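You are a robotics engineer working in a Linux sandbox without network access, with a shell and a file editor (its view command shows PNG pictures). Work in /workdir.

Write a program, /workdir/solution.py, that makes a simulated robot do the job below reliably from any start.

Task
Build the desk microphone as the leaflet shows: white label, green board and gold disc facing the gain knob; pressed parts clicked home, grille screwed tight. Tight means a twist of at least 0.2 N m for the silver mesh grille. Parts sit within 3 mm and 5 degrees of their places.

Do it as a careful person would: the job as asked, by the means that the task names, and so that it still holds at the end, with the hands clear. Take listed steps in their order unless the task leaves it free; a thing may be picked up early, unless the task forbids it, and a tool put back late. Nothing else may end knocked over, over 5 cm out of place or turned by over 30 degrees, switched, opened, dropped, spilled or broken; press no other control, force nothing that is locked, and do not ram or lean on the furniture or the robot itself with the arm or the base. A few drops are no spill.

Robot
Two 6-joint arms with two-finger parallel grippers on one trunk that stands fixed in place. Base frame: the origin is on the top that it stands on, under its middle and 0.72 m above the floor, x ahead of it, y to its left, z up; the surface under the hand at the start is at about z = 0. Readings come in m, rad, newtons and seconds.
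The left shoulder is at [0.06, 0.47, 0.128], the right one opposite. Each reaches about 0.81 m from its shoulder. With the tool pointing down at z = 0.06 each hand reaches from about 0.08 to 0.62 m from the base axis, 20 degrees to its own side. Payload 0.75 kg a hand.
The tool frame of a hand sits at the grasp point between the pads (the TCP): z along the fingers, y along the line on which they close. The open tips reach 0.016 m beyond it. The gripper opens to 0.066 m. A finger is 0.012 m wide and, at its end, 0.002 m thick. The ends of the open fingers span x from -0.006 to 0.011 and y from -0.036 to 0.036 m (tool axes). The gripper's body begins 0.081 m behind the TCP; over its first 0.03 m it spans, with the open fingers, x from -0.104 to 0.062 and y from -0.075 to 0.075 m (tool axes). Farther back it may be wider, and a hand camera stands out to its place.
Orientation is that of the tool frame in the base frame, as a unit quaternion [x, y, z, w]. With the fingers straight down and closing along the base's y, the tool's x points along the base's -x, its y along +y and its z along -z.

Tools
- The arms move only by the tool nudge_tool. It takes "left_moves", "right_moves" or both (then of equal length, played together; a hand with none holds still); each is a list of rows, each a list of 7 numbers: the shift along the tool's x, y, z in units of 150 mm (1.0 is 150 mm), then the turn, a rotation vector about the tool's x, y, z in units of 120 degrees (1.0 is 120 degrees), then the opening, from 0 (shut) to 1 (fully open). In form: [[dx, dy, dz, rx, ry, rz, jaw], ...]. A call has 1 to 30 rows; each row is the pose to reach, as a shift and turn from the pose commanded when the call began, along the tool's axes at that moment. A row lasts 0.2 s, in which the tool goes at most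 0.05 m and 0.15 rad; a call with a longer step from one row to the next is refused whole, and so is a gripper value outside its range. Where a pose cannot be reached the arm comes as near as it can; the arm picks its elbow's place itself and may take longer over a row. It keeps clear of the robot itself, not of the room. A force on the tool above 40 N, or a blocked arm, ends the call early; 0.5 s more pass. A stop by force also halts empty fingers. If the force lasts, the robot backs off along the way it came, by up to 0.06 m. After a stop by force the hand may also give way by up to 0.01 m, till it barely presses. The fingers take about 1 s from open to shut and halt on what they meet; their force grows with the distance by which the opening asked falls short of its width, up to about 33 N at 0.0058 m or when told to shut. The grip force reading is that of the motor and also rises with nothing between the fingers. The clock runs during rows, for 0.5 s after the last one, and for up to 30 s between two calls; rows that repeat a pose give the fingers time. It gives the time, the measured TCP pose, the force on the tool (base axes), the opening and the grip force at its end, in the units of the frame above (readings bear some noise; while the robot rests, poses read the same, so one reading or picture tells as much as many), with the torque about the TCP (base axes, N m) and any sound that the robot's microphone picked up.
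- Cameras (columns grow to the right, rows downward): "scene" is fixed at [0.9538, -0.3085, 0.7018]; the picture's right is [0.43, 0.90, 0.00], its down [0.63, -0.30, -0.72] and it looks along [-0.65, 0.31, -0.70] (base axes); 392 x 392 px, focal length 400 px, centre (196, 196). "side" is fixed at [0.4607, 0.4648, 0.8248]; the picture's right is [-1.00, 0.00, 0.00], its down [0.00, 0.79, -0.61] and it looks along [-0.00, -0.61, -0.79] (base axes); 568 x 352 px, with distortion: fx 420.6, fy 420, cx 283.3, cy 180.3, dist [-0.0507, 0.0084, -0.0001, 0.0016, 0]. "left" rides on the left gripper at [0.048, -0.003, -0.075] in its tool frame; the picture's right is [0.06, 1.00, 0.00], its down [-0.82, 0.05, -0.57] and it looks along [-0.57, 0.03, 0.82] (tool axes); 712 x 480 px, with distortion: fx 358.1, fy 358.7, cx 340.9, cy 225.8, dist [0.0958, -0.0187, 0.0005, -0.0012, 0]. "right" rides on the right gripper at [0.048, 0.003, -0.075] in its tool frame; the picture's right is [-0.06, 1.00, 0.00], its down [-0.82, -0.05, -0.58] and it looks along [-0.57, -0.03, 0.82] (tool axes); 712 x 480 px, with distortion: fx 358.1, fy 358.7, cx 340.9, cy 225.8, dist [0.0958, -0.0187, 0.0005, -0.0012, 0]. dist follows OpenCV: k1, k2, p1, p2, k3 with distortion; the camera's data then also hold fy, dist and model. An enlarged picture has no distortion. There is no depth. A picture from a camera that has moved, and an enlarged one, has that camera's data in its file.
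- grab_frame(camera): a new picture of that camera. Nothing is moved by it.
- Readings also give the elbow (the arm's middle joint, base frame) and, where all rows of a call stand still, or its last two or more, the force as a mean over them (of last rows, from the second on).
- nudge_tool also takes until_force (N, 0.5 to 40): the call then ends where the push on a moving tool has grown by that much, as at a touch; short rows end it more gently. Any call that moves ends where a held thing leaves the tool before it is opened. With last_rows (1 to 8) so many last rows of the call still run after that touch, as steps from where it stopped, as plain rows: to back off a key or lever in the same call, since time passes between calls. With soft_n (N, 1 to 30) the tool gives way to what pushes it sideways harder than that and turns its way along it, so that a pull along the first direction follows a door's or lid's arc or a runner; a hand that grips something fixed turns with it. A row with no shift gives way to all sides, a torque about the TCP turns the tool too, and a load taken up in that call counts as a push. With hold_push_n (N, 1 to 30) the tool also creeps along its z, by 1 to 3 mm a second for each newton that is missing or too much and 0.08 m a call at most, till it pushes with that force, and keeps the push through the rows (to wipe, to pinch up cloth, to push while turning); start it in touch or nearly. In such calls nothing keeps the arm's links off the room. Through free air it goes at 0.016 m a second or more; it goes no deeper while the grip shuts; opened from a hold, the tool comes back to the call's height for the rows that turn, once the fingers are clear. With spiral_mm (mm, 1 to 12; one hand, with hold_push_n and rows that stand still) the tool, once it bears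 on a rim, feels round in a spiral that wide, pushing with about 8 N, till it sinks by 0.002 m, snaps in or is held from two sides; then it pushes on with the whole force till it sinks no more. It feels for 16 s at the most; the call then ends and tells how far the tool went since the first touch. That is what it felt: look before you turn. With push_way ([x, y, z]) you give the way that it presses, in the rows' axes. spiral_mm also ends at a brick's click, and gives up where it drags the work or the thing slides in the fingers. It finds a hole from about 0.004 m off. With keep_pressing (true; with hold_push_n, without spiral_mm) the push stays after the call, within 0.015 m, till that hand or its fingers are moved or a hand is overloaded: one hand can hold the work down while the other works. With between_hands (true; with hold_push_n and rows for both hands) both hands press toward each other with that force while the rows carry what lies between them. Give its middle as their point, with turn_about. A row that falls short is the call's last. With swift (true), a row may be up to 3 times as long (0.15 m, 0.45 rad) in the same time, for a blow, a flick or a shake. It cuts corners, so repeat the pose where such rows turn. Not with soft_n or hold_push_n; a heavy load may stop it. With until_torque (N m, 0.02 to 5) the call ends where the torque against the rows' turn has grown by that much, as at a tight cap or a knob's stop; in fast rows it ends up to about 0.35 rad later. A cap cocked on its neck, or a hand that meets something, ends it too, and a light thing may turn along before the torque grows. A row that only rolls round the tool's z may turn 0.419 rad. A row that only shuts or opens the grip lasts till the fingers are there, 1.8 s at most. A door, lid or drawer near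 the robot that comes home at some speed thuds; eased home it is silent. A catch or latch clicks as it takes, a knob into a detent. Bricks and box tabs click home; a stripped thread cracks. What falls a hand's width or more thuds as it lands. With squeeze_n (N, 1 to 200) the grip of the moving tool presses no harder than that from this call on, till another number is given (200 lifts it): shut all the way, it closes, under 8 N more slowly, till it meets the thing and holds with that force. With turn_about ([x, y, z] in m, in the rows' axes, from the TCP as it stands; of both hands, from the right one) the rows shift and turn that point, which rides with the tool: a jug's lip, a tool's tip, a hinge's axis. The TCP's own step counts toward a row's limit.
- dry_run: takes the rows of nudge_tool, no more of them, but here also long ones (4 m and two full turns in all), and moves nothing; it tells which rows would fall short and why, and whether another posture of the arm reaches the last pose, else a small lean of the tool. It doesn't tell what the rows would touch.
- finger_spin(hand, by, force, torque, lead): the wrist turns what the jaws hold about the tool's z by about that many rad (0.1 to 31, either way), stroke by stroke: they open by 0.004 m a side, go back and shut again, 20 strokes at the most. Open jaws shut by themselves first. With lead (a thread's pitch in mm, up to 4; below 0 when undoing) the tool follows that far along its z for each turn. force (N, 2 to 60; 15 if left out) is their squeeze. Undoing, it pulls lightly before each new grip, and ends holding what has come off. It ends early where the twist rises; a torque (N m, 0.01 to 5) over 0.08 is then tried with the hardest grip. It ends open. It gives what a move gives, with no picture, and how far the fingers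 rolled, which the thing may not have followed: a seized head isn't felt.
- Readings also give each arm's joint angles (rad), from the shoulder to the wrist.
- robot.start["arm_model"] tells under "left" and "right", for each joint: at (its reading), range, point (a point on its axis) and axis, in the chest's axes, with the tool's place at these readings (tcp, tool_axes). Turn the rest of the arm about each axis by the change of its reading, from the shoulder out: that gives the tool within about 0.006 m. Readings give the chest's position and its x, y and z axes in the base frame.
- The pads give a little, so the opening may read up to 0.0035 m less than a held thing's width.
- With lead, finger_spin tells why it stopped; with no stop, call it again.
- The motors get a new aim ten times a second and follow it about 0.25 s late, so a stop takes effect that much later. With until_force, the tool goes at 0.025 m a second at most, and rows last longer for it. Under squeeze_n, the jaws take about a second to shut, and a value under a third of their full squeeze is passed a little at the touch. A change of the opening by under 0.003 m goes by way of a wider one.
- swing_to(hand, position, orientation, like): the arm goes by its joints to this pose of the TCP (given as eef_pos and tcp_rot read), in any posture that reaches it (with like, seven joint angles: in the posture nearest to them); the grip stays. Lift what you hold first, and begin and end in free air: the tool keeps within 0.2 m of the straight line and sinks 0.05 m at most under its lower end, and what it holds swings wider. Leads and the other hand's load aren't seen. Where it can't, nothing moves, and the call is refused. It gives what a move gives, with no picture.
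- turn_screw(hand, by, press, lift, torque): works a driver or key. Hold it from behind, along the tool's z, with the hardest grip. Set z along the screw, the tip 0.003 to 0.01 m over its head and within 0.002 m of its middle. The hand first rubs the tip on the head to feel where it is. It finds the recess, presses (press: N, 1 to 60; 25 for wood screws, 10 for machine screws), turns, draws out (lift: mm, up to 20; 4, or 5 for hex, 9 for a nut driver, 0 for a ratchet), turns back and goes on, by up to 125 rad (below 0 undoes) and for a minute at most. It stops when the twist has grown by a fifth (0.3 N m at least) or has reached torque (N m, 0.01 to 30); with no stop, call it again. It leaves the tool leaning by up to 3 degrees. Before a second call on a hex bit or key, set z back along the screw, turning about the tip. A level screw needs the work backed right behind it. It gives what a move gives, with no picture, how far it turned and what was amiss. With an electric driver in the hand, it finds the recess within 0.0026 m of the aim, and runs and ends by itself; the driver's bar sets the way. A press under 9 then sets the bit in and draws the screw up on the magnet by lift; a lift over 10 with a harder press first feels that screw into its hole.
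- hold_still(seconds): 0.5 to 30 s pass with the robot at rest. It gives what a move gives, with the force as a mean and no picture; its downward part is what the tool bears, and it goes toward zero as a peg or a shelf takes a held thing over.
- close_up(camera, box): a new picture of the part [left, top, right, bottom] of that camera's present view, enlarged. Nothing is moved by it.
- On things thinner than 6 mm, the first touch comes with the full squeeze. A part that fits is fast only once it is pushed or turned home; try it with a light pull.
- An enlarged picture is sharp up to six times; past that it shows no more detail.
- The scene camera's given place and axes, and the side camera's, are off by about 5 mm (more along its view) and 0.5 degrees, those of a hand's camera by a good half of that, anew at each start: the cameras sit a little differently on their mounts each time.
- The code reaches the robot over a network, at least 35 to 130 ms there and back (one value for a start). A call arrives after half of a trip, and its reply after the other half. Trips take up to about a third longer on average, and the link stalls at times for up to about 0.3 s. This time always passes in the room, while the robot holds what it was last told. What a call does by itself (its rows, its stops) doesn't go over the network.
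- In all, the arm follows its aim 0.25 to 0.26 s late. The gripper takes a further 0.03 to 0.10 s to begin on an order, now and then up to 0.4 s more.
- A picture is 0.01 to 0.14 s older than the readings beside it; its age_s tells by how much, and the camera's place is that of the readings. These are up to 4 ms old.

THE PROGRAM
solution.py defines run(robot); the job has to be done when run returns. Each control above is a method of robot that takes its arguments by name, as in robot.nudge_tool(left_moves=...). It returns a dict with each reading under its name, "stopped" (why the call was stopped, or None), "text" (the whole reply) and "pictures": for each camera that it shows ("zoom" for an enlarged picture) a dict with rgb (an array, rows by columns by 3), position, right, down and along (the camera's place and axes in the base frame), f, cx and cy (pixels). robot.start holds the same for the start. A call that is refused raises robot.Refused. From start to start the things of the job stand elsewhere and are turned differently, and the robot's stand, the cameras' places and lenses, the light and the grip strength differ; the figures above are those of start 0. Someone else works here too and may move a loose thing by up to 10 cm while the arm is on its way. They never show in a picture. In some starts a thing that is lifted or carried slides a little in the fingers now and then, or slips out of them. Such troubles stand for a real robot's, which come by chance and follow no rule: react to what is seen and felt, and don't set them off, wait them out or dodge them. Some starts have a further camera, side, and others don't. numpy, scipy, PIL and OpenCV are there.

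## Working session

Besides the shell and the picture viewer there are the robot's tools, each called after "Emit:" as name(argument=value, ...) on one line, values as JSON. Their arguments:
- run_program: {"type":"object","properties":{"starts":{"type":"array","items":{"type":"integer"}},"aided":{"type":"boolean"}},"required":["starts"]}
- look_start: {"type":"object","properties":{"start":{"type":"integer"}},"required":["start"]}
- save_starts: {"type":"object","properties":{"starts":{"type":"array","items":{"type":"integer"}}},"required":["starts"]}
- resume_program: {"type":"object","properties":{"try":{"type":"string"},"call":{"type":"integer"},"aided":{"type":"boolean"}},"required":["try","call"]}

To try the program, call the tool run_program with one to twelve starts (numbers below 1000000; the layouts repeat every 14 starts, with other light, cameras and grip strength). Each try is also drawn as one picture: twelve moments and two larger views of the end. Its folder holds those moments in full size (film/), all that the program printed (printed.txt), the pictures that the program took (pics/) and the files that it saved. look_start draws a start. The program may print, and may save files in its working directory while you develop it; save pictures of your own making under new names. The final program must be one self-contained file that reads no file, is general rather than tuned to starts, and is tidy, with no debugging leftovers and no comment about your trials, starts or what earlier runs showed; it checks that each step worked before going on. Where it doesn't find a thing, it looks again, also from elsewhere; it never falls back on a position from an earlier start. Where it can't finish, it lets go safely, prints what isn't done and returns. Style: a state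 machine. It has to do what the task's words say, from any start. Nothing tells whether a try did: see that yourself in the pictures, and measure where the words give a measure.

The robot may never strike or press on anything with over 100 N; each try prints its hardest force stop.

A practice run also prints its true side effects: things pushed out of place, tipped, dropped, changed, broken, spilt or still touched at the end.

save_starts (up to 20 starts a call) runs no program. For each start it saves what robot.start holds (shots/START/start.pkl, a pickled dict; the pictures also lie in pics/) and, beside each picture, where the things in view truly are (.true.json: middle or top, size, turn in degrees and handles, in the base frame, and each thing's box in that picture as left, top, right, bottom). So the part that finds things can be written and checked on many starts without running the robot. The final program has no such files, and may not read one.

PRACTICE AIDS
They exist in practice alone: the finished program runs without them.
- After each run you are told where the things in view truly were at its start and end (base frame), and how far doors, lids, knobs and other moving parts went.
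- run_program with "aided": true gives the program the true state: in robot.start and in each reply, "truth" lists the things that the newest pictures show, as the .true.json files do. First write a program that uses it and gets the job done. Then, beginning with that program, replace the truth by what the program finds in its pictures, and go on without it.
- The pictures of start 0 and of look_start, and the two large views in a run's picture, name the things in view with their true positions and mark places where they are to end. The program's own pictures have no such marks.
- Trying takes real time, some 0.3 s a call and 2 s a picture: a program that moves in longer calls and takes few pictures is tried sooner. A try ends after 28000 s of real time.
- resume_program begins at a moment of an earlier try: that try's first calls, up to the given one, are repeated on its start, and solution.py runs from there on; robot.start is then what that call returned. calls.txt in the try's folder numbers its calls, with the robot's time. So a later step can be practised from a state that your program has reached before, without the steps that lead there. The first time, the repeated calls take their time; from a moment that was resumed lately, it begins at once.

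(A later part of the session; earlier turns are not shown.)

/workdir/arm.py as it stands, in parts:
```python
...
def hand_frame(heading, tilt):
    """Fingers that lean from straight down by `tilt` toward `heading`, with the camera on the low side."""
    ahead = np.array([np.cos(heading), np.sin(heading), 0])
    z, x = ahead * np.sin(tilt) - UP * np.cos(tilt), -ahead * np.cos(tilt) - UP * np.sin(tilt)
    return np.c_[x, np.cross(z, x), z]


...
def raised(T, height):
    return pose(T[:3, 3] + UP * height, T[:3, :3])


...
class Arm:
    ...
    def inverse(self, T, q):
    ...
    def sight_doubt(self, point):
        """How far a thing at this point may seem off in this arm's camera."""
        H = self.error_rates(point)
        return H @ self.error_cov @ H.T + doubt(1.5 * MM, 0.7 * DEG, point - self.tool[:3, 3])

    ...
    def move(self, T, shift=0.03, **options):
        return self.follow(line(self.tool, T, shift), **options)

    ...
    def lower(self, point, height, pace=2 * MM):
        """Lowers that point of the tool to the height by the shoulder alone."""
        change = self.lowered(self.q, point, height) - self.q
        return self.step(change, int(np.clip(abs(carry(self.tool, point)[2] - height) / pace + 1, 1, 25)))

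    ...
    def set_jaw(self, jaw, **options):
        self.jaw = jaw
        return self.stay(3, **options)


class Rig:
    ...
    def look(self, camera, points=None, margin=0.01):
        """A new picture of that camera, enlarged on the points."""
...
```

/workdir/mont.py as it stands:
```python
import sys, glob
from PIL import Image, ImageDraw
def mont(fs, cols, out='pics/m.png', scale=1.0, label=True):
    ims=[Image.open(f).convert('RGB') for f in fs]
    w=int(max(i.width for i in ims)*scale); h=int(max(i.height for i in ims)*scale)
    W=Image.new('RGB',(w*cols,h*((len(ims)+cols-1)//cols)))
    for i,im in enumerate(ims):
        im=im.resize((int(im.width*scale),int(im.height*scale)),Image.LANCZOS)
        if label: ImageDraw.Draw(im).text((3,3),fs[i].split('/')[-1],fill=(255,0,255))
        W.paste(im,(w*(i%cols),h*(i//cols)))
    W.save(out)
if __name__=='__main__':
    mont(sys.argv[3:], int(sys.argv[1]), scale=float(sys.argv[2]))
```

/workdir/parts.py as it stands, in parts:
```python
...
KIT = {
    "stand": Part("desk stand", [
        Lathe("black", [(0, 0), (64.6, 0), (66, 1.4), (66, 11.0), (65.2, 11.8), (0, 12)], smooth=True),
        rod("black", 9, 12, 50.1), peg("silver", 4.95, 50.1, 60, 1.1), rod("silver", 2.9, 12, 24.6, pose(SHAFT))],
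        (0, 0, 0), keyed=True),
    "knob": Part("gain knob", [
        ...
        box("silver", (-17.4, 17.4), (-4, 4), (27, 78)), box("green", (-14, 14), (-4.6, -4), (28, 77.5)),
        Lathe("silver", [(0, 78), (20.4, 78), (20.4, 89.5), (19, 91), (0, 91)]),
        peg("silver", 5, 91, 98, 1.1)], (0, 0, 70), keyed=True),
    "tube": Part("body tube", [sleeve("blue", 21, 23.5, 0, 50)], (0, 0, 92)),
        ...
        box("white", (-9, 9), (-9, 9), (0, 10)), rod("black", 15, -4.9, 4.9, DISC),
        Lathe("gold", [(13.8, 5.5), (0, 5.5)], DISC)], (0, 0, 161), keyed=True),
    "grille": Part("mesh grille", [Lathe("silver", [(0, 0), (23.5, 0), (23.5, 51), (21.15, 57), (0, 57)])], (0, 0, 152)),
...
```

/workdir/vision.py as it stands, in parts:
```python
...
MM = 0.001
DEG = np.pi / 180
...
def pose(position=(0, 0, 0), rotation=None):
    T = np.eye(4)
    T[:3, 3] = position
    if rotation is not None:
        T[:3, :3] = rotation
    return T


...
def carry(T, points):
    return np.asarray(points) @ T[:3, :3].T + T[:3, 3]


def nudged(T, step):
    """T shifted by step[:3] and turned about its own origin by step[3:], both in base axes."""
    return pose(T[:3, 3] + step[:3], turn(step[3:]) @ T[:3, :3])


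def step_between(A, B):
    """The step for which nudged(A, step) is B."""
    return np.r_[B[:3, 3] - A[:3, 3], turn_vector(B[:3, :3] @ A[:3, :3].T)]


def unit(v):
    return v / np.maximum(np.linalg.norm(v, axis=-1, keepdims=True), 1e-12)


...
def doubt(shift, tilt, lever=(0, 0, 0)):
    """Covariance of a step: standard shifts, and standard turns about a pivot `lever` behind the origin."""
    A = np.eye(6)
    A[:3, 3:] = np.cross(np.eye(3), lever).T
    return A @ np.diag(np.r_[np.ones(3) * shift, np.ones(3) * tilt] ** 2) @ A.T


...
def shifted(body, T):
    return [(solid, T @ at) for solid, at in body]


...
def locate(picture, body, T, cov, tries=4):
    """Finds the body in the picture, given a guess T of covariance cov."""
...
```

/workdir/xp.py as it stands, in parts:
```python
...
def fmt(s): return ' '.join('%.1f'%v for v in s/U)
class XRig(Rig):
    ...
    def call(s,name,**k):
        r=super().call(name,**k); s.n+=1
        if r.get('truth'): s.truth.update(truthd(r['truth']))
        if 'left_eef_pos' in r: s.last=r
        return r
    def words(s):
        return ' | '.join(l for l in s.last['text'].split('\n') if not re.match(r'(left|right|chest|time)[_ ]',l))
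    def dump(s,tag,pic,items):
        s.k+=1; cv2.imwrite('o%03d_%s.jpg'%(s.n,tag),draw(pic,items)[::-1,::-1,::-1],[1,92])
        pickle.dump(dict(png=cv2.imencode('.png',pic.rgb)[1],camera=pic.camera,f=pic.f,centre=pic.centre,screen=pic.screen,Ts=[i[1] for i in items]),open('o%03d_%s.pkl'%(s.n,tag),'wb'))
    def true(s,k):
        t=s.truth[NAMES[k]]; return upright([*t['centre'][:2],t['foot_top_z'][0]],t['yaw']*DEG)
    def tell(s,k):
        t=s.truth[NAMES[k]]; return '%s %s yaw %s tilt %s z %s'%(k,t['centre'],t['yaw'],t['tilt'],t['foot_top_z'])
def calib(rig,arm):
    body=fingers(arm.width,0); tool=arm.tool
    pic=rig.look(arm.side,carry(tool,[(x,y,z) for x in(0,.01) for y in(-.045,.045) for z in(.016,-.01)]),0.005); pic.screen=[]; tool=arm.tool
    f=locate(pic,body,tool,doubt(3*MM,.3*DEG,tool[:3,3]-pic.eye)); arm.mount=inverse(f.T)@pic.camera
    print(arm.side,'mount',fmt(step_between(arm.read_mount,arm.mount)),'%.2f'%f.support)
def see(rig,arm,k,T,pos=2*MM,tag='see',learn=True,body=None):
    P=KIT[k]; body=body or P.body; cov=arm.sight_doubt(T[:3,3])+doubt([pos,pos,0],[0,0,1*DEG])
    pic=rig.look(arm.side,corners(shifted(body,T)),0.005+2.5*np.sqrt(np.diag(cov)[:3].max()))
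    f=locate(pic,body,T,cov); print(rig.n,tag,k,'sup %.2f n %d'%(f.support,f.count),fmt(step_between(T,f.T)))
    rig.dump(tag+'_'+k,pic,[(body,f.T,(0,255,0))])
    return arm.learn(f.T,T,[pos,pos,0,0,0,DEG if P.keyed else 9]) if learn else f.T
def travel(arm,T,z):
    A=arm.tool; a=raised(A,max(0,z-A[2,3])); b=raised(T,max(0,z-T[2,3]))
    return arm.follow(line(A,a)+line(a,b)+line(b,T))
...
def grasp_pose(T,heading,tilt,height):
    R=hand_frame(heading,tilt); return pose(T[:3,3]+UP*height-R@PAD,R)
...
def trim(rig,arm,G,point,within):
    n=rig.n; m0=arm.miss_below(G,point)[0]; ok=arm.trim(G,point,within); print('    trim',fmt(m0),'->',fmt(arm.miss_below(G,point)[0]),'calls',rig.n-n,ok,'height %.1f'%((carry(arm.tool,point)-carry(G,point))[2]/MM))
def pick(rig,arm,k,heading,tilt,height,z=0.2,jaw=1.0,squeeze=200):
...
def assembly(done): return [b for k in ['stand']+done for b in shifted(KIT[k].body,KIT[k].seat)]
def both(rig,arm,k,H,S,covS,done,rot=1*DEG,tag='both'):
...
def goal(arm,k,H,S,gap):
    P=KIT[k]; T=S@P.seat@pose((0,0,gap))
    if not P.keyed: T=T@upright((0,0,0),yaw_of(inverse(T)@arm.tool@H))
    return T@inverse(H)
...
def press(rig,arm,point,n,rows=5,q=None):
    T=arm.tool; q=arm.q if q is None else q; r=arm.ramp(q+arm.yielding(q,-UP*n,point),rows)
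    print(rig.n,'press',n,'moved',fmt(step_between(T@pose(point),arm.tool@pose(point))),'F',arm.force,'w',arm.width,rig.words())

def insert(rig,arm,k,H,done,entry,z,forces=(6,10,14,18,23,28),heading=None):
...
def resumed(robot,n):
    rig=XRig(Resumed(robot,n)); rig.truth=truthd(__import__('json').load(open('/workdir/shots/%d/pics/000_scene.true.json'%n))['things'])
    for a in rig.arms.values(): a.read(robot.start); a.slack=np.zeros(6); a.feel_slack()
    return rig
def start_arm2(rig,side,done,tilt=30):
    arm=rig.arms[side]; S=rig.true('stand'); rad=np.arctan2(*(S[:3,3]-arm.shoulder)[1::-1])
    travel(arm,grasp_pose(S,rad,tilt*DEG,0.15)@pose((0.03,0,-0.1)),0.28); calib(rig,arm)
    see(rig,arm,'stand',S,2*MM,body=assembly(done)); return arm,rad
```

Emit:
resume_program(try="runs/015_start13", call=216, aided=true)

```text
start 13: the program ran to its end; ended at 393 s after 108 calls; force stops 0; side effects: none; picture: runs/016_start13/film.png
truly, at the start (base frame, m): microphone desk stand middle [0.274, -0.014, 0.037], turned 48.0 degrees; blue body tube middle [0.174, -0.241, 0.032], turned 48.0 degrees; gold trim ring middle [0.427, 0.035, 0.012], turned 48.0 degrees; red foam windscreen middle [0.492, 0.105, 0.036], turned 48.0 degrees; orange gain knob middle [0.245, -0.164, 0.014], turned 48.0 degrees; black shock mount middle [0.165, -0.104, 0.023], turned 48.0 degrees; microphone chassis middle [0.101, -0.174, 0.056], turned 48.0 degrees; gold microphone capsule middle [0.354, 0.103, 0.027], turned 48.0 degrees; silver mesh grille middle [0.418, 0.173, 0.036], turned 48.0 degrees; leaflet middle [0.154, 0.234, 0.133], turned 47.0 degrees; microphone kit board middle [0.303, -0.041, 0.004], turned 48.0 degrees; folded purple t-shirt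 middle [0.502, 0.461, 0.031], turned 46.0 degrees; folded purple t-shirt middle [0.503, 0.453, 0.01], turned 44.0 degrees
truly, at the end (base frame, m): microphone desk stand middle [0.273, -0.017, 0.037], turned 47.0 degrees; blue body tube middle [0.273, -0.017, 0.124], turned 52.0 degrees; gold trim ring middle [0.274, -0.017, 0.154], turned 47.0 degrees; red foam windscreen middle [0.491, 0.105, 0.036], turned 48.0 degrees; orange gain knob middle [0.302, -0.044, 0.032], turned 52.0 degrees; black shock mount middle [0.273, -0.017, 0.073], turned 47.0 degrees; microphone chassis middle [0.273, -0.017, 0.126], turned 46.0 degrees; gold microphone capsule middle [0.273, -0.017, 0.187], turned 45.0 degrees; silver mesh grille middle [0.417, 0.172, 0.036], turned 48.0 degrees; microphone kit board middle [0.303, -0.042, 0.004], turned 48.0 degrees; leaflet middle [0.154, 0.234, 0.133], turned 47.0 degrees
 -0.6 0.7 0.0 0.1 -0.4 -0.2 calls 6 False height 4.6
84 both capsule sup 0.49/270 0.42/303 dH -0.0 -0.1 -0.0 0.1 -0.1 -0.1 dS 0.1 -0.1 0.4 -0.0 0.1 -0.3 REL -0.5 -0.1 11.2 -0.4 0.4 0.4 sd 0.1 0.1 0.1 0.2 0.2 0.6
    trim 0.2 0.9 0.0 0.2 -0.2 -0.4 -> -0.2 0.4 0.0 0.2 -0.4 0.0 calls 2 True height 3.7
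    lower: left 1.8 [ 0.4 -2.4  3. ] 
    lower: left 1.4 [-2.2  3.6  1.8] 
    lower: left 1.2 [-7.4 12.5 -3.4] 
    lower: left 0.8 [ 5.7 -6.5 10.1] 
91 entry capsule sup 0.49/270 0.40/311 dH -0.0 -0.0 0.0 0.1 0.1 -0.1 dS -0.2 -0.4 0.0 -0.1 0.1 -0.2 REL -0.4 -1.2 8.6 -0.3 0.3 0.2 sd 0.1 0.1 0.1 0.2 0.2 0.7
  F [-6.4  9.5  1.1] 
93 down capsule sup 0.51/270 0.42/317 dH -0.0 -0.0 -0.0 0.1 -0.0 0.0 dS -0.1 -0.1 0.0 -0.1 0.0 -0.2 REL -0.2 -1.2 8.6 -0.1 0.3 0.4 sd 0.1 0.1 0.1 0.2 0.2 0.8
  F [-3.4  6.4  2.6] 
95 down capsule sup 0.50/270 0.41/318 dH 0.0 -0.0 -0.0 0.1 -0.0 0.0 dS 0.1 -0.0 0.1 -0.1 -0.0 -0.1 REL -0.2 -1.3 8.6 -0.0 0.0 0.5 sd 0.1 0.1 0.1 0.2 0.2 0.8
  F [ 0.2 -0.4  1.4] 
97 slide capsule sup 0.50/270 0.40/315 dH 0.0 -0.0 -0.0 0.1 0.0 0.0 dS 0.1 0.1 0.1 -0.0 0.1 -0.1 REL -0.1 -1.1 8.6 -1.0 -0.2 0.0 sd 0.1 0.1 0.1 0.2 0.2 0.8
98 press 6 moved 0.7 0.2 -0.3 0.2 -0.1 -0.1 F [ 3.8 -6.4  7.5] w 0.009 
99 pushed capsule sup 0.51/270 0.42/320 dH -0.0 -0.0 0.0 0.0 0.0 -0.1 dS 0.2 -0.1 -0.6 -0.2 0.1 -0.2 REL 0.1 -0.9 8.4 -1.0 -0.7 0.2 sd 0.0 0.1 0.1 0.1 0.2 0.9
    capsule [0.272, -0.019, 0.193] yaw 45.0 tilt 3 z [0.172, 0.214] stand [0.273, -0.017, 0.037] yaw 47.0 tilt 0 z [0.007, 0.067]
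100 press 10 moved 0.8 1.1 -0.2 0.3 -0.1 -0.1 F [-3.8  5.4  4.2] w 0.009 
101 pushed capsule sup 0.52/272 0.42/333 dH 0.0 -0.0 -0.0 0.0 0.0 -0.0 dS 0.1 0.2 0.1 -0.1 -0.1 -0.1 REL 0.7 -0.3 7.7 -0.8 -1.1 0.1 sd 0.0 0.1 0.1 0.1 0.2 0.9
    capsule [0.272, -0.018, 0.192] yaw 45.0 tilt 3 z [0.172, 0.213] stand [0.273, -0.017, 0.037] yaw 47.0 tilt 0 z [0.007, 0.067]
102 press 14 moved 0.8 0.3 -4.6 0.7 0.2 0.4 F [ 5.7 -8.8 14.3] w 0.009 heard: snap
103 pushed capsule sup 0.53/269 0.43/383 dH -0.1 -0.0 0.0 0.1 -0.3 0.0 dS -0.1 -0.2 0.0 0.1 -0.1 -0.0 REL 1.2 0.0 2.6 -0.2 -1.2 0.4 sd 0.0 0.1 0.1 0.1 0.1 1.0
    capsule [0.272, -0.018, 0.187] yaw 45.0 tilt 3 z [0.167, 0.208] stand [0.273, -0.017, 0.037] yaw 47.0 tilt 0 z [0.007, 0.067]
104 press 0 moved 0.5 0.1 0.5 0.1 0.1 0.1 F [-0.7  1.8 -2.2] w 0.009 

108 see stand sup 0.44 n 552 0.2 -1.8 -1.3 -1.0 0.4 0.5
    capsule [0.273, -0.017, 0.187] yaw 45.0 tilt 0 z [0.167, 0.207] stand [0.273, -0.017, 0.037] yaw 47.0 tilt 0 z [0.007, 0.067]
```

```bash
cd /workdir && head -62 runs/016_start13/printed.txt | cut -c1-190; ls runs/016_start13/*.jpg | wc -l; cd runs/016_start13; ls *.jpg | tr '\n' ' '
```

```text
left mount 1.4 1.1 1.6 -0.2 0.2 -0.1 0.66
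6 see stand sup 0.53 n 450 -10.9 17.4 -13.6 1.5 5.1 3.7
10 see ring sup 0.54 n 520 1.2 -3.4 3.0 -0.8 -0.1 0.0
13 see ring sup 0.54 n 662 0.2 -0.5 0.6 -0.3 0.1 0.1
    trim 0.4 0.2 0.0 0.2 -0.1 -0.2 -> 0.4 0.2 0.0 0.2 -0.1 -0.2 calls 0 True height 18.2
    lower: left 3.0 [-4.1  4.4  2.4] 
    lower: left 2.1 [-5.3  5.4  8.2] 
    lower: left 2.1 [-3.2  4.2  2.4] 
    lower: left 2.0 [-6.3  7.5  4.9] 
  at 0.2 -0.5 2.0 -0.5 -0.0 0.6
18 see ring sup 0.58 n 639 0.2 0.1 0.3 -0.2 0.1 0.1
  grip 0.0472 28.1 
21 held ring sup 0.64 n 712 -0.3 -1.1 0.4 0.1 -0.3 -0.0 w 0.0472
23 both ring sup 0.66/600 0.51/192 dH -0.0 0.0 0.1 -0.1 -0.0 0.0 dS -0.2 1.4 0.6 0.1 0.3 0.2 REL -3.9 -2.1 43.8 -0.6 -0.8 0.0 sd 0.1 0.1 0.1 0.2 0.2 0.7
25 both ring sup 0.67/602 0.51/359 dH 0.0 0.0 -0.0 0.0 0.0 -0.0 dS 0.2 -0.7 -0.0 0.5 0.3 0.2 REL 0.6 2.8 23.7 -0.8 0.5 0.0 sd 0.0 0.1 0.1 0.1 0.1 0.5
    trim 1.5 -2.0 0.0 0.5 0.1 -0.0 -> -0.3 0.1 0.0 0.3 0.1 -0.2 calls 4 True height 11.0
30 both ring sup 0.67/600 0.42/354 dH -0.0 0.0 0.0 -0.0 0.0 0.0 dS -0.0 0.2 0.0 -0.0 -0.1 0.1 REL 0.1 0.3 30.4 -1.3 0.6 0.0 sd 0.0 0.1 0.1 0.1 0.1 0.5
    trim -0.3 0.7 0.0 0.2 0.1 -0.0 -> -0.3 0.3 0.0 0.2 0.0 0.0 calls 1 True height 10.9
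    lower: left 0.9 [-2.7  6.5 -2.4] 
    lower: left -0.0 [-1.1  3.9 -0.2] 
34 entry ring sup 0.66/602 0.52/376 dH 0.0 0.0 -0.0 0.0 -0.1 -0.0 dS -0.1 0.1 -0.1 0.1 0.1 0.3 REL 0.0 1.1 19.0 0.0 -0.0 0.0 sd 0.0 0.1 0.1 0.1 0.1 0.6
  F [-1.1  3.7  0.4] 
36 down ring sup 0.52/598 0.53/388 dH 0.0 0.0 0.0 -0.0 -0.0 -0.0 dS 0.2 -0.3 0.4 -0.1 -0.1 0.2 REL -0.1 0.8 14.1 0.6 -0.3 0.0 sd 0.0 0.0 0.1 0.1 0.1 0.5
  F [-1.1  4.7  0.2] 
38 down ring sup 0.53/598 0.52/410 dH 0.1 0.0 -0.1 -0.0 0.1 0.0 dS -0.1 -0.1 0.2 -0.3 -0.3 0.1 REL -0.2 0.4 9.1 1.6 -0.6 0.0 sd 0.0 0.0 0.1 0.1 0.1 0.5
  F [-0.1  1.5  0. ] 
40 slide ring sup 0.32/598 0.52/393 dH 0.1 -0.1 0.3 0.4 0.8 -0.2 dS 0.4 -0.3 0.2 0.1 0.1 0.1 REL 0.0 0.0 1.1 1.2 0.2 -0.0 sd 0.0 0.0 0.0 0.1 0.0 0.5
41 press 6 moved 0.3 0.4 0.1 -0.1 -0.0 0.0 F [ 0.5 -1.7  7. ] w 0.0472 
42 pushed ring sup 0.31/598 0.54/394 dH 0.1 0.0 0.2 -0.1 0.4 0.0 dS 0.1 0.0 0.0 0.0 -0.0 0.1 REL 0.0 -0.0 0.8 1.5 -0.0 0.0 sd 0.0 0.0 0.0 0.1 0.0 0.5
    ring [0.274, -0.017, 0.154] yaw 47.0 tilt 1 z [0.149, 0.16] stand [0.273, -0.017, 0.037] yaw 47.0 tilt 0 z [0.007, 0.067]
43 press 10 moved 0.2 0.6 -0.2 -0.1 0.1 -0.1 F [ 1.2 -1.9 10.4] w 0.0472 
44 pushed ring sup 0.30/603 0.53/375 dH -0.1 -0.0 -0.1 -0.0 -0.8 0.0 dS 0.1 0.2 0.0 -0.0 -0.0 0.0 REL 0.1 0.0 0.6 0.8 0.1 -0.0 sd 0.0 0.0 0.0 0.1 0.0 0.5
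    ring [0.274, -0.017, 0.154] yaw 47.0 tilt 0 z [0.149, 0.159] stand [0.273, -0.017, 0.037] yaw 47.0 tilt 0 z [0.007, 0.067]
45 press 14 moved 0.2 0.4 0.1 -0.1 0.0 -0.2 F [-1.2  2.3 13.1] w 0.0472 
46 pushed ring sup 0.31/600 0.53/375 dH -0.0 0.0 -0.0 -0.0 0.0 0.0 dS -0.1 -0.1 -0.1 0.0 -0.0 -0.0 REL 0.1 -0.0 0.6 0.8 0.1 -0.0 sd 0.0 0.0 0.0 0.1 0.0 0.5
    ring [0.274, -0.017, 0.154] yaw 47.0 tilt 0 z [0.149, 0.159] stand [0.273, -0.017, 0.037] yaw 47.0 tilt 0 z [0.007, 0.067]
47 press 18 moved 0.2 0.7 0.1 -0.0 0.0 -0.1 F [ 1.6 -1.3 19. ] w 0.0472 
48 pushed ring sup 0.31/599 0.54/375 dH -0.0 0.0 0.1 -0.0 -0.0 0.0 dS 0.1 0.0 -0.0 -0.0 -0.1 -0.1 REL 0.1 -0.0 0.5 0.9 0.1 -0.0 sd 0.0 0.0 0.0 0.1 0.0 0.5
    ring [0.274, -0.017, 0.154] yaw 47.0 tilt 0 z [0.149, 0.159] stand [0.273, -0.017, 0.037] yaw 47.0 tilt 0 z [0.007, 0.067]
49 press 23 moved 0.1 0.6 0.1 -0.2 0.1 -0.1 F [ 3.1 -6.  26.3] w 0.0472 
50 pushed ring sup 0.30/600 0.53/374 dH -0.1 0.0 -0.2 -0.1 0.1 0.1 dS -0.1 0.2 0.1 0.0 -0.0 -0.0 REL 0.1 -0.0 0.5 0.9 0.1 -0.0 sd 0.0 0.0 0.0 0.1 0.0 0.5
    ring [0.274, -0.017, 0.154] yaw 47.0 tilt 0 z [0.149, 0.159] stand [0.273, -0.017, 0.037] yaw 47.0 tilt 0 z [0.007, 0.067]
51 press 0 moved 0.1 0.2 0.2 -0.1 -0.0 -0.0 F [ 0.3 -1.5  0. ] w 0.0472 

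55 see stand sup 0.47 n 384 2.3 -1.6 -0.5 -1.0 -1.1 -0.9
    ring [0.274, -0.017, 0.154] yaw 47.0 tilt 0 z [0.149, 0.159] stand [0.273, -0.017, 0.037] yaw 47.0 tilt 0 z [0.007, 0.067]
59 see capsule sup 0.63 n 196 -0.2 1.5 5.1 -0.8 1.0 -0.7
62 see capsule sup 0.59 n 321 -0.9 -2.4 -1.3 -0.4 0.7 -0.1
    trim 1.4 -0.7 -0.0 0.0 0.1 0.2 -> 0.0 -0.2 -0.0 0.2 0.0 -0.0 calls 5 True height 31.0
    lower: left 3.3 [-1.8  1.9  0.9] 
    lower: left 0.4 [ 0.9 -1.1  4.2] 
  at 0.2 -0.0 0.4 -0.5 -0.3 -0.1
70 see capsule sup 0.56 n 297 -0.2 -0.3 -0.4 -0.3 0.5 0.0
  grip 0.009 27.7 
73 held capsule sup 0.45 n 332 0.2 0.2 -0.8 -0.9 -0.2 0.9 w 0.009
75 both capsule sup 0.49/272 0.52/195 dH -0.1 -0.0 0.3 0.2 -0.2 0.1 dS -4.3 3.5 -3.7 1.6 -1.1 -0.6 REL -0.8 -4.6 38.4 -0.7 1.6 0.5 sd 0.1 0.1 0.2 0.2 0.2 0.6
77 both capsule sup 0.50/272 0.41/313 dH 0.0 -0.1 -0.0 0.1 -0.1 0.0 dS 0.3 -0.6 0.2 -0.3 -0.0 -0.2 REL 1.1 1.7 11.4 -0.2 -0.1 -0.3 sd 0.1 0.1 0.1 0.2 0.2 0.6
    trim 0.3 -1.5 0.0 -0.4 -0.1 0.3 -> -0.6 0.7 0.0 0.1 -0.4 -0.2 calls 6 False height 4.6
84 both capsule sup 0.49/270 0.42/303 dH -0.0 -0.1 -0.0 0.1 -0.1 -0.1 dS 0.1 -0.1 0.4 -0.0 0.1 -0.3 REL -0.5 -0.1 11.2 -0.4 0.4 0.4 sd 0.1 0.1 0.1 0.2 0.2 0.6
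    trim 0.2 0.9 0.0 0.2 -0.2 -0.4 -> -0.2 0.4 0.0 0.2 -0.4 0.0 calls 2 True height 3.7
    lower: left 1.8 [ 0.4 -2.4  3. ] 
    lower: left 1.4 [-2.2  3.6  1.8] 
33
o006_see_stand.jpg o010_see_ring.jpg o013_see_ring.jpg o018_see_ring.jpg o021_held_ring.jpg o023_both_ring.jpg o025_both_ring.jpg o030_both_ring.jpg o034_entry_ring.jpg o036_down_ring.jpg o038_down_ring.jpg o040_slide_ring.jpg o042_pushed_ring.jpg o044_pushed_ring.jpg o046_pushed_ring.jpg o048_pushed_ring.jpg o050_pushed_ring.jpg o055_see_stand.jpg o059_see_capsule.jpg o062_see_capsule.jpg o070_see_capsule.jpg o073_held_capsule.jpg o075_both_capsule.jpg o077_both_capsule.jpg o084_both_capsule.jpg o091_entry_capsule.jpg o093_down_capsule.jpg o095_down_capsule.jpg o097_slide_capsule.jpg o099_pushed_capsule.jpg o101_pushed_capsule.jpg o103_pushed_capsule.jpg o108_see_stand.jpg 
```

```bash
cd /workdir && sed -i 's/(0, 0, 161)/(0, 0, 160)/; s/(20.4, 89.5), (19, 91), (0, 91)/(20.4, 88.5), (19, 90), (0, 90)/; s/peg("silver", 5, 91, 98, 1.1)/peg("silver", 5, 90, 98, 1.1)/' parts.py
cat > solution.py <<'E'
import sys; sys.path.insert(0,'/workdir')
from xp import *
def run(robot):
    rig=resumed(robot,13); done=['knob','mount','chassis','tube','ring','capsule']
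    rig.call('grab_frame',camera='scene'); arm,rad=start_arm2(rig,'left',done)
    k='grille'; H=pick(rig,arm,k,rad+0.2,40*DEG,22*MM,z=0.27)
    S=rig.true('stand'); P=KIT[k]; travel(arm,goal(arm,k,H,S,0.058),0.27); p=H[:3,3]
    cov=arm.sight_doubt((S@P.seat)[:3,3])
    for gap in (0.04,0.025,0.016):
        H,S,cov,rel=both(rig,arm,k,H,S,cov,done); cov=cov+doubt(0.7*MM,0.3*DEG)
        arm.move(goal(arm,k,H,S,gap),shift=0.005); print(arm.force,rig.words())
    H,S,cov,rel=both(rig,arm,k,H,S,cov,done); cov=cov+doubt(0.7*MM,0.3*DEG)
    trim(rig,arm,goal(arm,k,H,S,0.008),p,0.5*MM)
    for i in range(6):
        arm.lower(p,carry(arm.tool,p)[2]-2.5*MM); print('  F',arm.force,rig.words()); H,S,cov,rel=both(rig,arm,k,H,S,cov+doubt(1*MM,0.5*DEG),done,2*DEG,'down'); print(rig.tell(k))
    press(rig,arm,p,6); H,S,cov,rel=both(rig,arm,k,H,S,cov+doubt(1*MM,0.5*DEG),done,2*DEG,'down'); print(rig.tell(k))
E
```

```text
(no output)
```

Emit:
resume_program(try="runs/016_start13", call=107, aided=true)

```text
start 13: the program ran to its end; ended at 186 s after 48 calls; force stops 0; side effects: none; picture: runs/017_start13/film.png
truly, at the start (base frame, m): microphone desk stand middle [0.274, -0.014, 0.037], turned 48.0 degrees; blue body tube middle [0.174, -0.241, 0.032], turned 48.0 degrees; gold trim ring middle [0.427, 0.035, 0.012], turned 48.0 degrees; red foam windscreen middle [0.492, 0.105, 0.036], turned 48.0 degrees; orange gain knob middle [0.245, -0.164, 0.014], turned 48.0 degrees; black shock mount middle [0.165, -0.104, 0.023], turned 48.0 degrees; microphone chassis middle [0.101, -0.174, 0.056], turned 48.0 degrees; gold microphone capsule middle [0.354, 0.103, 0.027], turned 48.0 degrees; silver mesh grille middle [0.418, 0.173, 0.036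], turned 48.0 degrees; leaflet middle [0.154, 0.234, 0.133], turned 47.0 degrees; microphone kit board middle [0.303, -0.041, 0.004], turned 48.0 degrees; folded purple t-shirt middle [0.502, 0.461, 0.031], turned 46.0 degrees; folded purple t-shirt middle [0.503, 0.453, 0.01], turned 44.0 degrees
truly, at the end (base frame, m): microphone desk stand middle [0.273, -0.015, 0.037], turned 47.0 degrees; blue body tube middle [0.174, -0.242, 0.032], turned 48.0 degrees; gold trim ring middle [0.427, 0.035, 0.012], turned 48.0 degrees; red foam windscreen middle [0.491, 0.105, 0.036], turned 48.0 degrees; orange gain knob middle [0.303, -0.042, 0.032], turned 52.0 degrees; black shock mount middle [0.273, -0.015, 0.073], turned 47.0 degrees; microphone chassis middle [0.1, -0.174, 0.056], turned 48.0 degrees; gold microphone capsule middle [0.353, 0.102, 0.027], turned 48.0 degrees; silver mesh grille middle [0.412, 0.184, 0.036], turned 24.0 degrees; microphone kit board middle [0.303, -0.041, 0.004], turned 48.0 degrees; orange t-shirt middle [-0.16, -0.22, 0.028], its own corners (two of the hem, then the upper outer ends) [[-0.115, -0.331, 0.002], [-0.122, -0.176, 0.001], [-0.121, -0.205, 0.017], [-0.19, -0.304, 0.001]], the middle of its top edge [-0.193, -0.156, 0.006], 21% lying open; leaflet middle [0.154, 0.234, 0.133], turned 47.0 degrees
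0 w 0.0
22 both grille sup 0.12/146 0.10/20 dH 0.3 -2.8 0.6 0.7 0.4 -0.4 dS -1.2 -5.2 0.7 -0.6 -0.1 0.2 REL 1.5 2.7 58.0 1.0 0.0 -0.0 sd 0.7 0.7 1.0 0.8 0.8 1.0
[ 1.3 -3.9  1.1] 
24 both grille sup 0.13/159 0.07/68 dH 0.7 0.7 0.2 -0.0 -0.1 -0.1 dS -0.6 -1.3 1.0 -0.9 0.5 -0.0 REL 2.2 0.1 36.0 0.5 -1.3 0.0 sd 0.5 0.6 0.5 0.6 0.6 0.9
[ 0.7 -3.3  2.8] 
26 both grille sup 0.13/149 0.03/82 dH -1.0 1.6 -0.5 -0.2 0.1 0.3 dS 0.7 0.4 -0.0 -0.1 0.0 -0.1 REL -0.0 -1.4 26.3 -0.1 -0.5 0.0 sd 0.4 0.5 0.6 0.6 0.6 0.9
[-1.2  6.7 -2.4] 
28 both grille sup 0.13/146 0.04/130 dH -0.5 0.3 0.0 -0.1 -0.2 0.1 dS 0.2 0.4 -0.1 -0.1 0.2 0.1 REL -0.2 -0.1 18.2 -0.1 -0.3 0.0 sd 0.3 0.4 0.5 0.5 0.5 0.9
    trim -0.3 0.8 0.0 -1.2 -0.1 -0.0 -> 0.9 1.1 0.0 0.3 0.0 0.5 calls 6 False height 7.8
  F [-1.2  2.1  2.2] 
36 down grille sup 0.18/135 0.11/153 dH -2.5 -1.4 0.4 -0.2 -0.2 2.6 dS 3.1 2.9 -0.4 -0.3 -0.0 -0.2 REL -7.5 -1.3 16.0 -0.9 -1.5 0.0 sd 0.2 0.2 0.2 0.4 0.4 0.7
grille [0.412, 0.184, 0.036] yaw 24.0 tilt 0 z [0.007, 0.064]
  F [-2.4  3.3  0.8] 
38 down grille sup 0.21/127 0.11/175 dH -2.9 0.9 -0.5 0.1 -0.8 0.7 dS 0.0 -0.4 -1.9 0.1 0.1 0.3 REL -7.3 -3.1 17.8 -1.6 -1.8 0.0 sd 0.2 0.2 0.2 0.4 0.4 0.7
grille [0.412, 0.184, 0.036] yaw 24.0 tilt 0 z [0.007, 0.064]
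  F [-2.4  6.7 -0.3] 
40 down grille sup 0.24/131 0.08/201 dH -2.8 0.4 1.3 -0.2 -3.6 0.6 dS 1.6 -0.5 2.2 0.2 0.1 0.0 REL -7.3 -3.9 11.2 -4.6 -1.9 0.0 sd 0.2 0.2 0.3 0.4 0.4 0.8
grille [0.412, 0.184, 0.036] yaw 24.0 tilt 0 z [0.007, 0.064]
  F [-2.6  9.4 -3.7] 
42 down grille sup 0.26/125 0.08/216 dH -3.5 0.6 0.1 -0.3 -2.7 1.1 dS 0.2 0.4 0.2 0.2 0.0 -0.0 REL -6.4 -6.8 8.9 -6.9 -2.5 0.0 sd 0.2 0.2 0.3 0.4 0.4 0.9
grille [0.412, 0.184, 0.036] yaw 24.0 tilt 0 z [0.007, 0.064]
  F [-3.3  9.7 -3.9] 
44 down grille sup 0.26/119 0.08/226 dH -1.3 0.4 -0.2 0.2 -0.4 -0.0 dS 0.9 -0.5 -0.1 -0.3 0.2 0.0 REL -6.7 -6.4 5.6 -6.6 -2.9 0.0 sd 0.3 0.2 0.4 0.4 0.4 1.1
grille [0.412, 0.184, 0.036] yaw 24.0 tilt 0 z [0.007, 0.064]
  F [-2.5  9.7 -3.9] 
46 down grille sup 0.24/116 0.07/213 dH -1.0 0.1 -0.4 0.2 -0.5 0.0 dS 1.8 -0.8 1.8 0.3 -0.2 -0.0 REL -7.5 -5.6 0.2 -6.6 -2.4 0.0 sd 0.3 0.2 0.4 0.4 0.4 1.2
grille [0.412, 0.184, 0.036] yaw 24.0 tilt 0 z [0.007, 0.064]
47 press 6 moved -0.4 2.5 -4.7 0.8 0.4 0.2 F [-0.4  2.6  0.8] w 0.0 
48 down grille sup 0.24/116 0.09/208 dH -0.5 -0.9 0.1 1.4 -0.9 -0.7 dS 0.2 0.4 -0.4 -0.2 -0.2 0.0 REL -7.6 -4.4 -4.1 -6.0 -1.2 0.0 sd 0.3 0.2 0.3 0.4 0.3 1.3
grille [0.412, 0.184, 0.036] yaw 24.0 tilt 0 z [0.007, 0.064]
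```

```bash
cd /workdir && head -3 runs/016_start13/calls.txt; tail -5 runs/016_start13/calls.txt; wc -l runs/016_start13/calls.txt
```

```text
1 3.8 s nudge_tool
2 6.8 s nudge_tool
3 12.0 s nudge_tool
320 386.1 s nudge_tool
321 388.1 s nudge_tool
322 389.9 s nudge_tool
323 392.5 s nudge_tool
324 392.6 s close_up
324 runs/016_start13/calls.txt
```

Emit:
resume_program(try="runs/016_start13", call=323, aided=true)

```text
start 13: the program ran to its end; ended at 445 s after 43 calls; force stops 0; side effects: dm grille is still touched; picture: runs/018_start13/film.png
truly, at the start (base frame, m): microphone desk stand middle [0.274, -0.014, 0.037], turned 48.0 degrees; blue body tube middle [0.174, -0.241, 0.032], turned 48.0 degrees; gold trim ring middle [0.427, 0.035, 0.012], turned 48.0 degrees; red foam windscreen middle [0.492, 0.105, 0.036], turned 48.0 degrees; orange gain knob middle [0.245, -0.164, 0.014], turned 48.0 degrees; black shock mount middle [0.165, -0.104, 0.023], turned 48.0 degrees; microphone chassis middle [0.101, -0.174, 0.056], turned 48.0 degrees; gold microphone capsule middle [0.354, 0.103, 0.027], turned 48.0 degrees; silver mesh grille middle [0.418, 0.173, 0.036], turned 48.0 degrees; leaflet middle [0.154, 0.234, 0.133], turned 47.0 degrees; microphone kit board middle [0.303, -0.041, 0.004], turned 48.0 degrees; folded purple t-shirt middle [0.502, 0.461, 0.031], turned 46.0 degrees; folded purple t-shirt middle [0.503, 0.453, 0.01], turned 44.0 degrees
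truly, at the end (base frame, m): microphone desk stand middle [0.274, -0.017, 0.037], turned 47.0 degrees; blue body tube middle [0.274, -0.018, 0.124], turned 52.0 degrees; gold trim ring middle [0.274, -0.018, 0.154], turned 47.0 degrees; red foam windscreen middle [0.491, 0.104, 0.036], turned 48.0 degrees; orange gain knob middle [0.303, -0.045, 0.032], turned 52.0 degrees; black shock mount middle [0.274, -0.017, 0.073], turned 47.0 degrees; microphone chassis middle [0.274, -0.017, 0.126], turned 46.0 degrees; gold microphone capsule middle [0.274, -0.018, 0.187], turned 45.0 degrees; silver mesh grille middle [0.274, -0.018, 0.191], turned 48.0 degrees; microphone kit board middle [0.303, -0.042, 0.004], turned 48.0 degrees; leaflet middle [0.154, 0.234, 0.133], turned 47.0 degrees
0454
20 both grille sup 0.58/402 0.85/23 dH 0.1 -0.0 0.0 -0.0 -0.0 0.0 dS -1.0 1.1 2.5 0.1 -0.0 -0.9 REL 2.0 -3.5 52.1 0.2 -0.5 0.0 sd 0.5 0.5 0.3 0.8 0.8 0.6
[ 0.6 -1.4 -1.2] 
22 both grille sup 0.57/402 0.48/86 dH -0.0 0.0 0.0 0.0 -0.0 -0.0 dS 0.7 -1.1 -1.5 0.4 -0.3 -0.2 REL 0.5 1.8 40.2 0.1 0.3 -0.0 sd 0.2 0.3 0.2 0.2 0.3 0.5
[ 1.9 -3.5  1.4] 
24 both grille sup 0.55/402 0.58/99 dH 0.0 -0.0 -0.0 -0.0 -0.0 0.0 dS 0.2 -0.1 0.3 -0.3 0.2 0.1 REL -0.4 -1.2 25.5 -0.1 -0.2 0.0 sd 0.1 0.1 0.1 0.3 0.3 0.5
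[-0.3  0.7  0. ] 
26 both grille sup 0.55/401 0.54/140 dH 0.0 -0.0 0.0 -0.0 0.0 0.0 dS 0.0 -0.1 0.0 -0.4 -0.1 0.0 REL 2.2 0.3 14.9 0.7 -0.1 0.0 sd 0.1 0.1 0.1 0.2 0.2 0.6
    trim -1.5 -1.3 0.0 -1.3 -0.7 -0.0 -> -0.1 -0.3 0.0 -0.3 0.4 0.2 calls 3 True height 4.4
  F [ 1.  -1.5  3.6] 
31 down grille sup 0.53/401 0.52/132 dH -0.0 0.0 0.0 -0.0 -0.0 0.0 dS 0.3 -0.3 0.2 -0.5 -0.0 -0.0 REL -0.2 -0.3 12.2 -0.4 -0.6 0.0 sd 0.1 0.1 0.1 0.3 0.2 0.8
grille [0.273, -0.018, 0.199] yaw 48.0 tilt 1 z [0.171, 0.228]
  F [ 0.9 -1.3  3.4] 
33 down grille sup 0.50/402 0.55/128 dH 0.1 0.0 -0.1 0.0 -0.0 -0.0 dS -0.1 -0.1 -0.0 -0.0 0.1 -0.0 REL -0.3 0.0 10.3 -0.4 -0.7 0.0 sd 0.1 0.1 0.2 0.3 0.2 0.9
grille [0.273, -0.018, 0.198] yaw 48.0 tilt 1 z [0.169, 0.226]
  F [ 0.7 -1.2  5.2] 
35 down grille sup 0.52/401 0.62/125 dH -0.0 -0.0 0.0 0.0 0.0 0.0 dS 0.1 -0.1 -0.2 0.4 0.4 -0.0 REL -0.5 -0.2 7.0 -0.7 -0.8 0.0 sd 0.1 0.1 0.2 0.2 0.2 1.1
grille [0.273, -0.018, 0.194] yaw 48.0 tilt 1 z [0.165, 0.223]
  F [-1.9  5.1  6. ] 
37 down grille sup 0.52/402 0.62/123 dH 0.1 0.0 -0.1 -0.0 0.1 -0.0 dS 0.1 -0.1 0.0 0.1 0.1 -0.0 REL -0.5 0.0 6.7 -0.8 -0.9 0.0 sd 0.1 0.1 0.2 0.2 0.2 1.2
grille [0.273, -0.018, 0.194] yaw 48.0 tilt 1 z [0.165, 0.223]
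  F [-3.3  9.1  3.8] 
39 down grille sup 0.58/405 0.62/114 dH -0.1 -0.2 -0.2 0.4 -0.2 -0.4 dS 0.1 -0.2 0.3 0.3 0.3 -0.0 REL -0.3 0.5 3.5 -0.9 -0.2 0.0 sd 0.1 0.1 0.2 0.2 0.2 1.3
grille [0.274, -0.018, 0.191] yaw 48.0 tilt 0 z [0.162, 0.22]
  F [-2.   4.5 10.8] 
41 down grille sup 0.58/402 0.63/114 dH 0.0 0.0 0.0 0.0 0.0 -0.0 dS 0.1 -0.1 -0.1 0.0 0.1 -0.0 REL -0.3 0.5 3.4 -0.9 -0.1 0.0 sd 0.1 0.1 0.2 0.2 0.2 1.4
grille [0.274, -0.018, 0.191] yaw 48.0 tilt 0 z [0.162, 0.22]
42 press 6 moved 0.2 0.8 -0.3 -0.2 0.0 0.2 F [ 1.2 -4.3 10.9] w 0.0454 
43 down grille sup 0.58/402 0.63/113 dH -0.0 -0.0 0.0 0.0 -0.0 0.0 dS 0.0 0.5 -0.2 -0.2 -0.0 0.0 REL -0.3 0.6 3.5 -1.0 -0.1 0.0 sd 0.1 0.1 0.2 0.2 0.2 1.5
grille [0.274, -0.018, 0.191] yaw 48.0 tilt 0 z [0.162, 0.219]
```

```bash
cd /workdir && head -18 runs/018_start13/printed.txt | cut -c1-170; tail -2 runs/018_start13/calls.txt; d=runs/018_start13; python3 mont.py 3 0.7 $(ls $d/*see_grille.jpg | tail -1) $d/o020_both_grille.jpg $d/o024_both_grille.jpg $d/o031_down_grille.jpg $d/o043_down_grille.jpg $(ls $d/*see_stand.jpg)
```

```text
left mount 1.6 1.1 1.1 -0.2 0.3 -0.1 0.66
4 see stand sup 0.62 n 416 -12.5 19.0 -11.8 1.7 5.4 2.8
8 see grille sup 0.78 n 186 0.5 -3.7 1.0 -0.7 0.4 0.1
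11 see grille sup 0.68 n 379 0.3 -1.7 0.6 -0.8 0.1 0.1
    trim -1.6 0.0 0.0 0.2 0.2 0.4 -> -0.1 -0.2 0.0 -0.1 -0.3 -0.5 calls 1 True height 47.4
    lower: left 2.4 [-0.9  0.9  3. ] 
    lower: left 0.7 [-3.   1.3  1.4] 
  at 0.1 -0.0 0.7 0.2 -0.0 0.3
15 see grille sup 0.33 n 369 -0.3 1.4 -1.3 1.3 1.4 0.1
  grip 0.0454 27.9 
18 held grille sup 0.57 n 401 -2.2 -0.4 -0.0 0.2 -2.8 -0.2 w 0.0454
20 both grille sup 0.58/402 0.85/23 dH 0.1 -0.0 0.0 -0.0 -0.0 0.0 dS -1.0 1.1 2.5 0.1 -0.0 -0.9 REL 2.0 -3.5 52.1 0.2 -0.5 0.0 sd 0.5 0.5 0.3 0.8 0.8 0.6
[ 0.6 -1.4 -1.2] 
22 both grille sup 0.57/402 0.48/86 dH -0.0 0.0 0.0 0.0 -0.0 -0.0 dS 0.7 -1.1 -1.5 0.4 -0.3 -0.2 REL 0.5 1.8 40.2 0.1 0.3 -0.0 sd 0.2 0.3 0.2 0.2 0.3 0.5
[ 1.9 -3.5  1.4] 
24 both grille sup 0.55/402 0.58/99 dH 0.0 -0.0 -0.0 -0.0 -0.0 0.0 dS 0.2 -0.1 0.3 -0.3 0.2 0.1 REL -0.4 -1.2 25.5 -0.1 -0.2 0.0 sd 0.1 0.1 0.1 0.3 0.3 0.5
[-0.3  0.7  0. ] 
26 both grille sup 0.55/401 0.54/140 dH 0.0 -0.0 0.0 -0.0 0.0 0.0 dS 0.0 -0.1 0.0 -0.4 -0.1 0.0 REL 2.2 0.3 14.9 0.7 -0.1 0.0 sd 0.1 0.1 0.1 0.2 0.2 0.6
365 444.4 s nudge_tool
366 444.5 s close_up
```

View /workdir/pics/m.png

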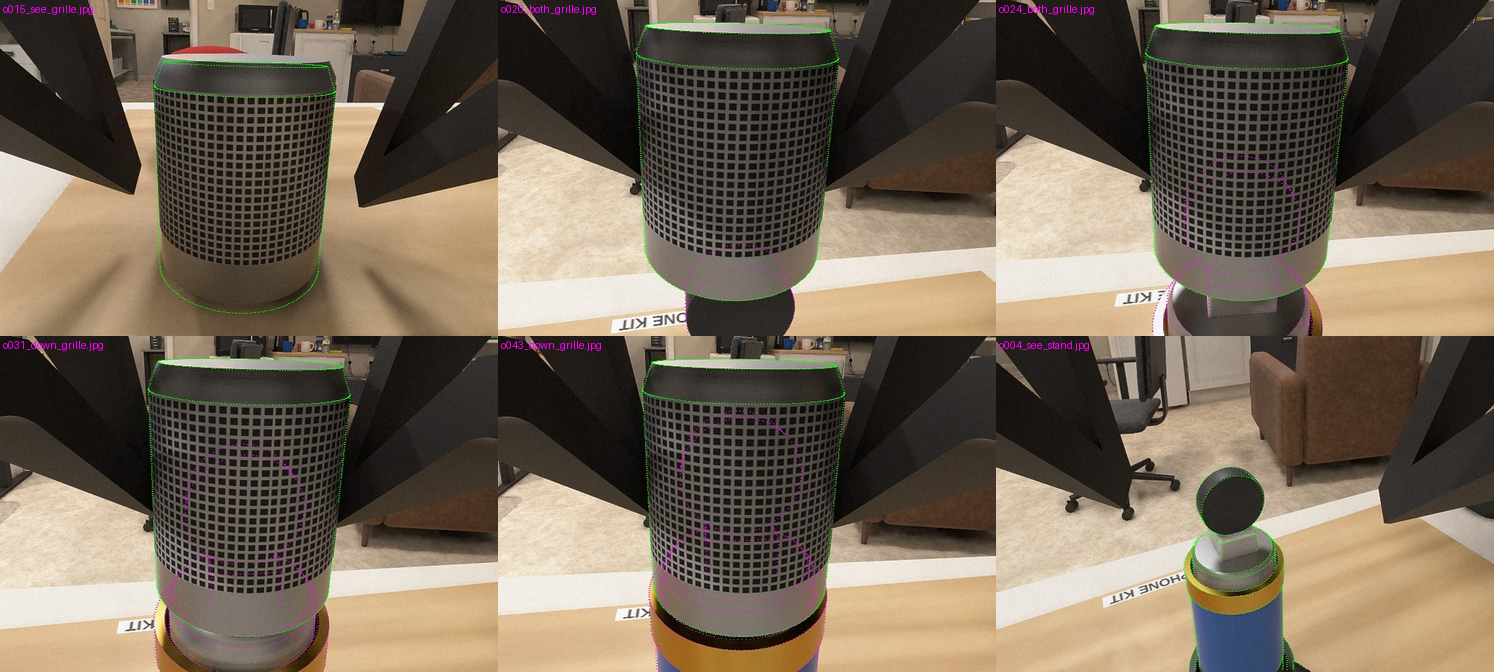

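```bash
cd /workdir && cat > solution.py <<'E'
import sys; sys.path.insert(0,'/workdir')
from xp import *
def run(robot):
    rig=resumed(robot,13); done=['knob','mount','chassis','tube','ring','capsule']
    L=rig.arms['left']; R=rig.arms['right']; L.jaw=0
    L.mount=nudged(L.read_mount,np.array([1.6,1.1,1.1,-.2,.3,-.1])*U)
    press(rig,L,np.zeros(3),0); L.set_jaw(1.0)
    T=L.tool; back=T[:3,2].copy(); back[2]=0; back=unit(back)
    L.move(pose(T[:3,3]-back*0.17+UP*0.03,T[:3,:3])); rig.call('grab_frame',camera='scene')
    S=rig.true('stand'); print(rig.tell('grille'))
    G=S@KIT['grille'].seat@pose((0,0,.0034)); body=assembly(done[:-1])+shifted(KIT['grille'].body,inverse(S)@G)
    S1=see(rig,L,'stand',S,2*MM,body=body)
    def gap(tag):
        pic=rig.look('left',carry(S1,[(x*.03,y*.03,z) for x in(-1,1) for y in(-1,1) for z in(.11,.22)]),0.005); seat=KIT['grille'].seat
        A=shifted(assembly(done[:-1]),inverse(seat)); g=locate(pic,A,S1@seat,doubt(2*MM,.5*DEG))
        f=locate(pic,KIT['grille'].body,g.T@pose((0,0,.002)),doubt([.2*MM,.2*MM,2*MM],.3*DEG))
        print(tag,'sup %.2f %.2f'%(g.support,f.support),fmt(step_between(g.T,f.T)),rig.tell('grille'),rig.tell('stand')); rig.dump(tag,pic,[(A,g.T,(255,0,255)),(KIT['grille'].body,f.T,(0,255,0))])
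    gap('g0')
    rad=np.arctan2(*(S[:3,3]-R.shoulder)[1::-1])
    travel(R,grasp_pose(S,rad,15*DEG,0.2)@pose((0.01,0,-0.06)),0.28); calib(rig,R); see(rig,R,'stand',S,1*MM,body=body)
    V=pose(G[:3,3]+UP*0.046,hand_frame(rad,0)); R.move(raised(V,0.03),shift=0.01)
    G2=see(rig,R,'grille',G,1*MM,learn=False); V=pose(G2[:3,3]+UP*0.046,hand_frame(rad,0))
    R.move(V,shift=0.005); trim(rig,R,V,np.zeros(3),0.5*MM); print('at',fmt(step_between(V,R.tool)),np.degrees(R.q).round(0),np.degrees(R.limits[-1]))
    for i in range(6):
        r=rig.call('finger_spin',hand='right',by=3.14,force=25,torque=0.3,lead=2); print(rig.n,r['time_s'],rig.words(),'at',fmt(step_between(V,R.tool)),R.width); gap('g%d'%(i+1))
E
```

```text
(no output)
```

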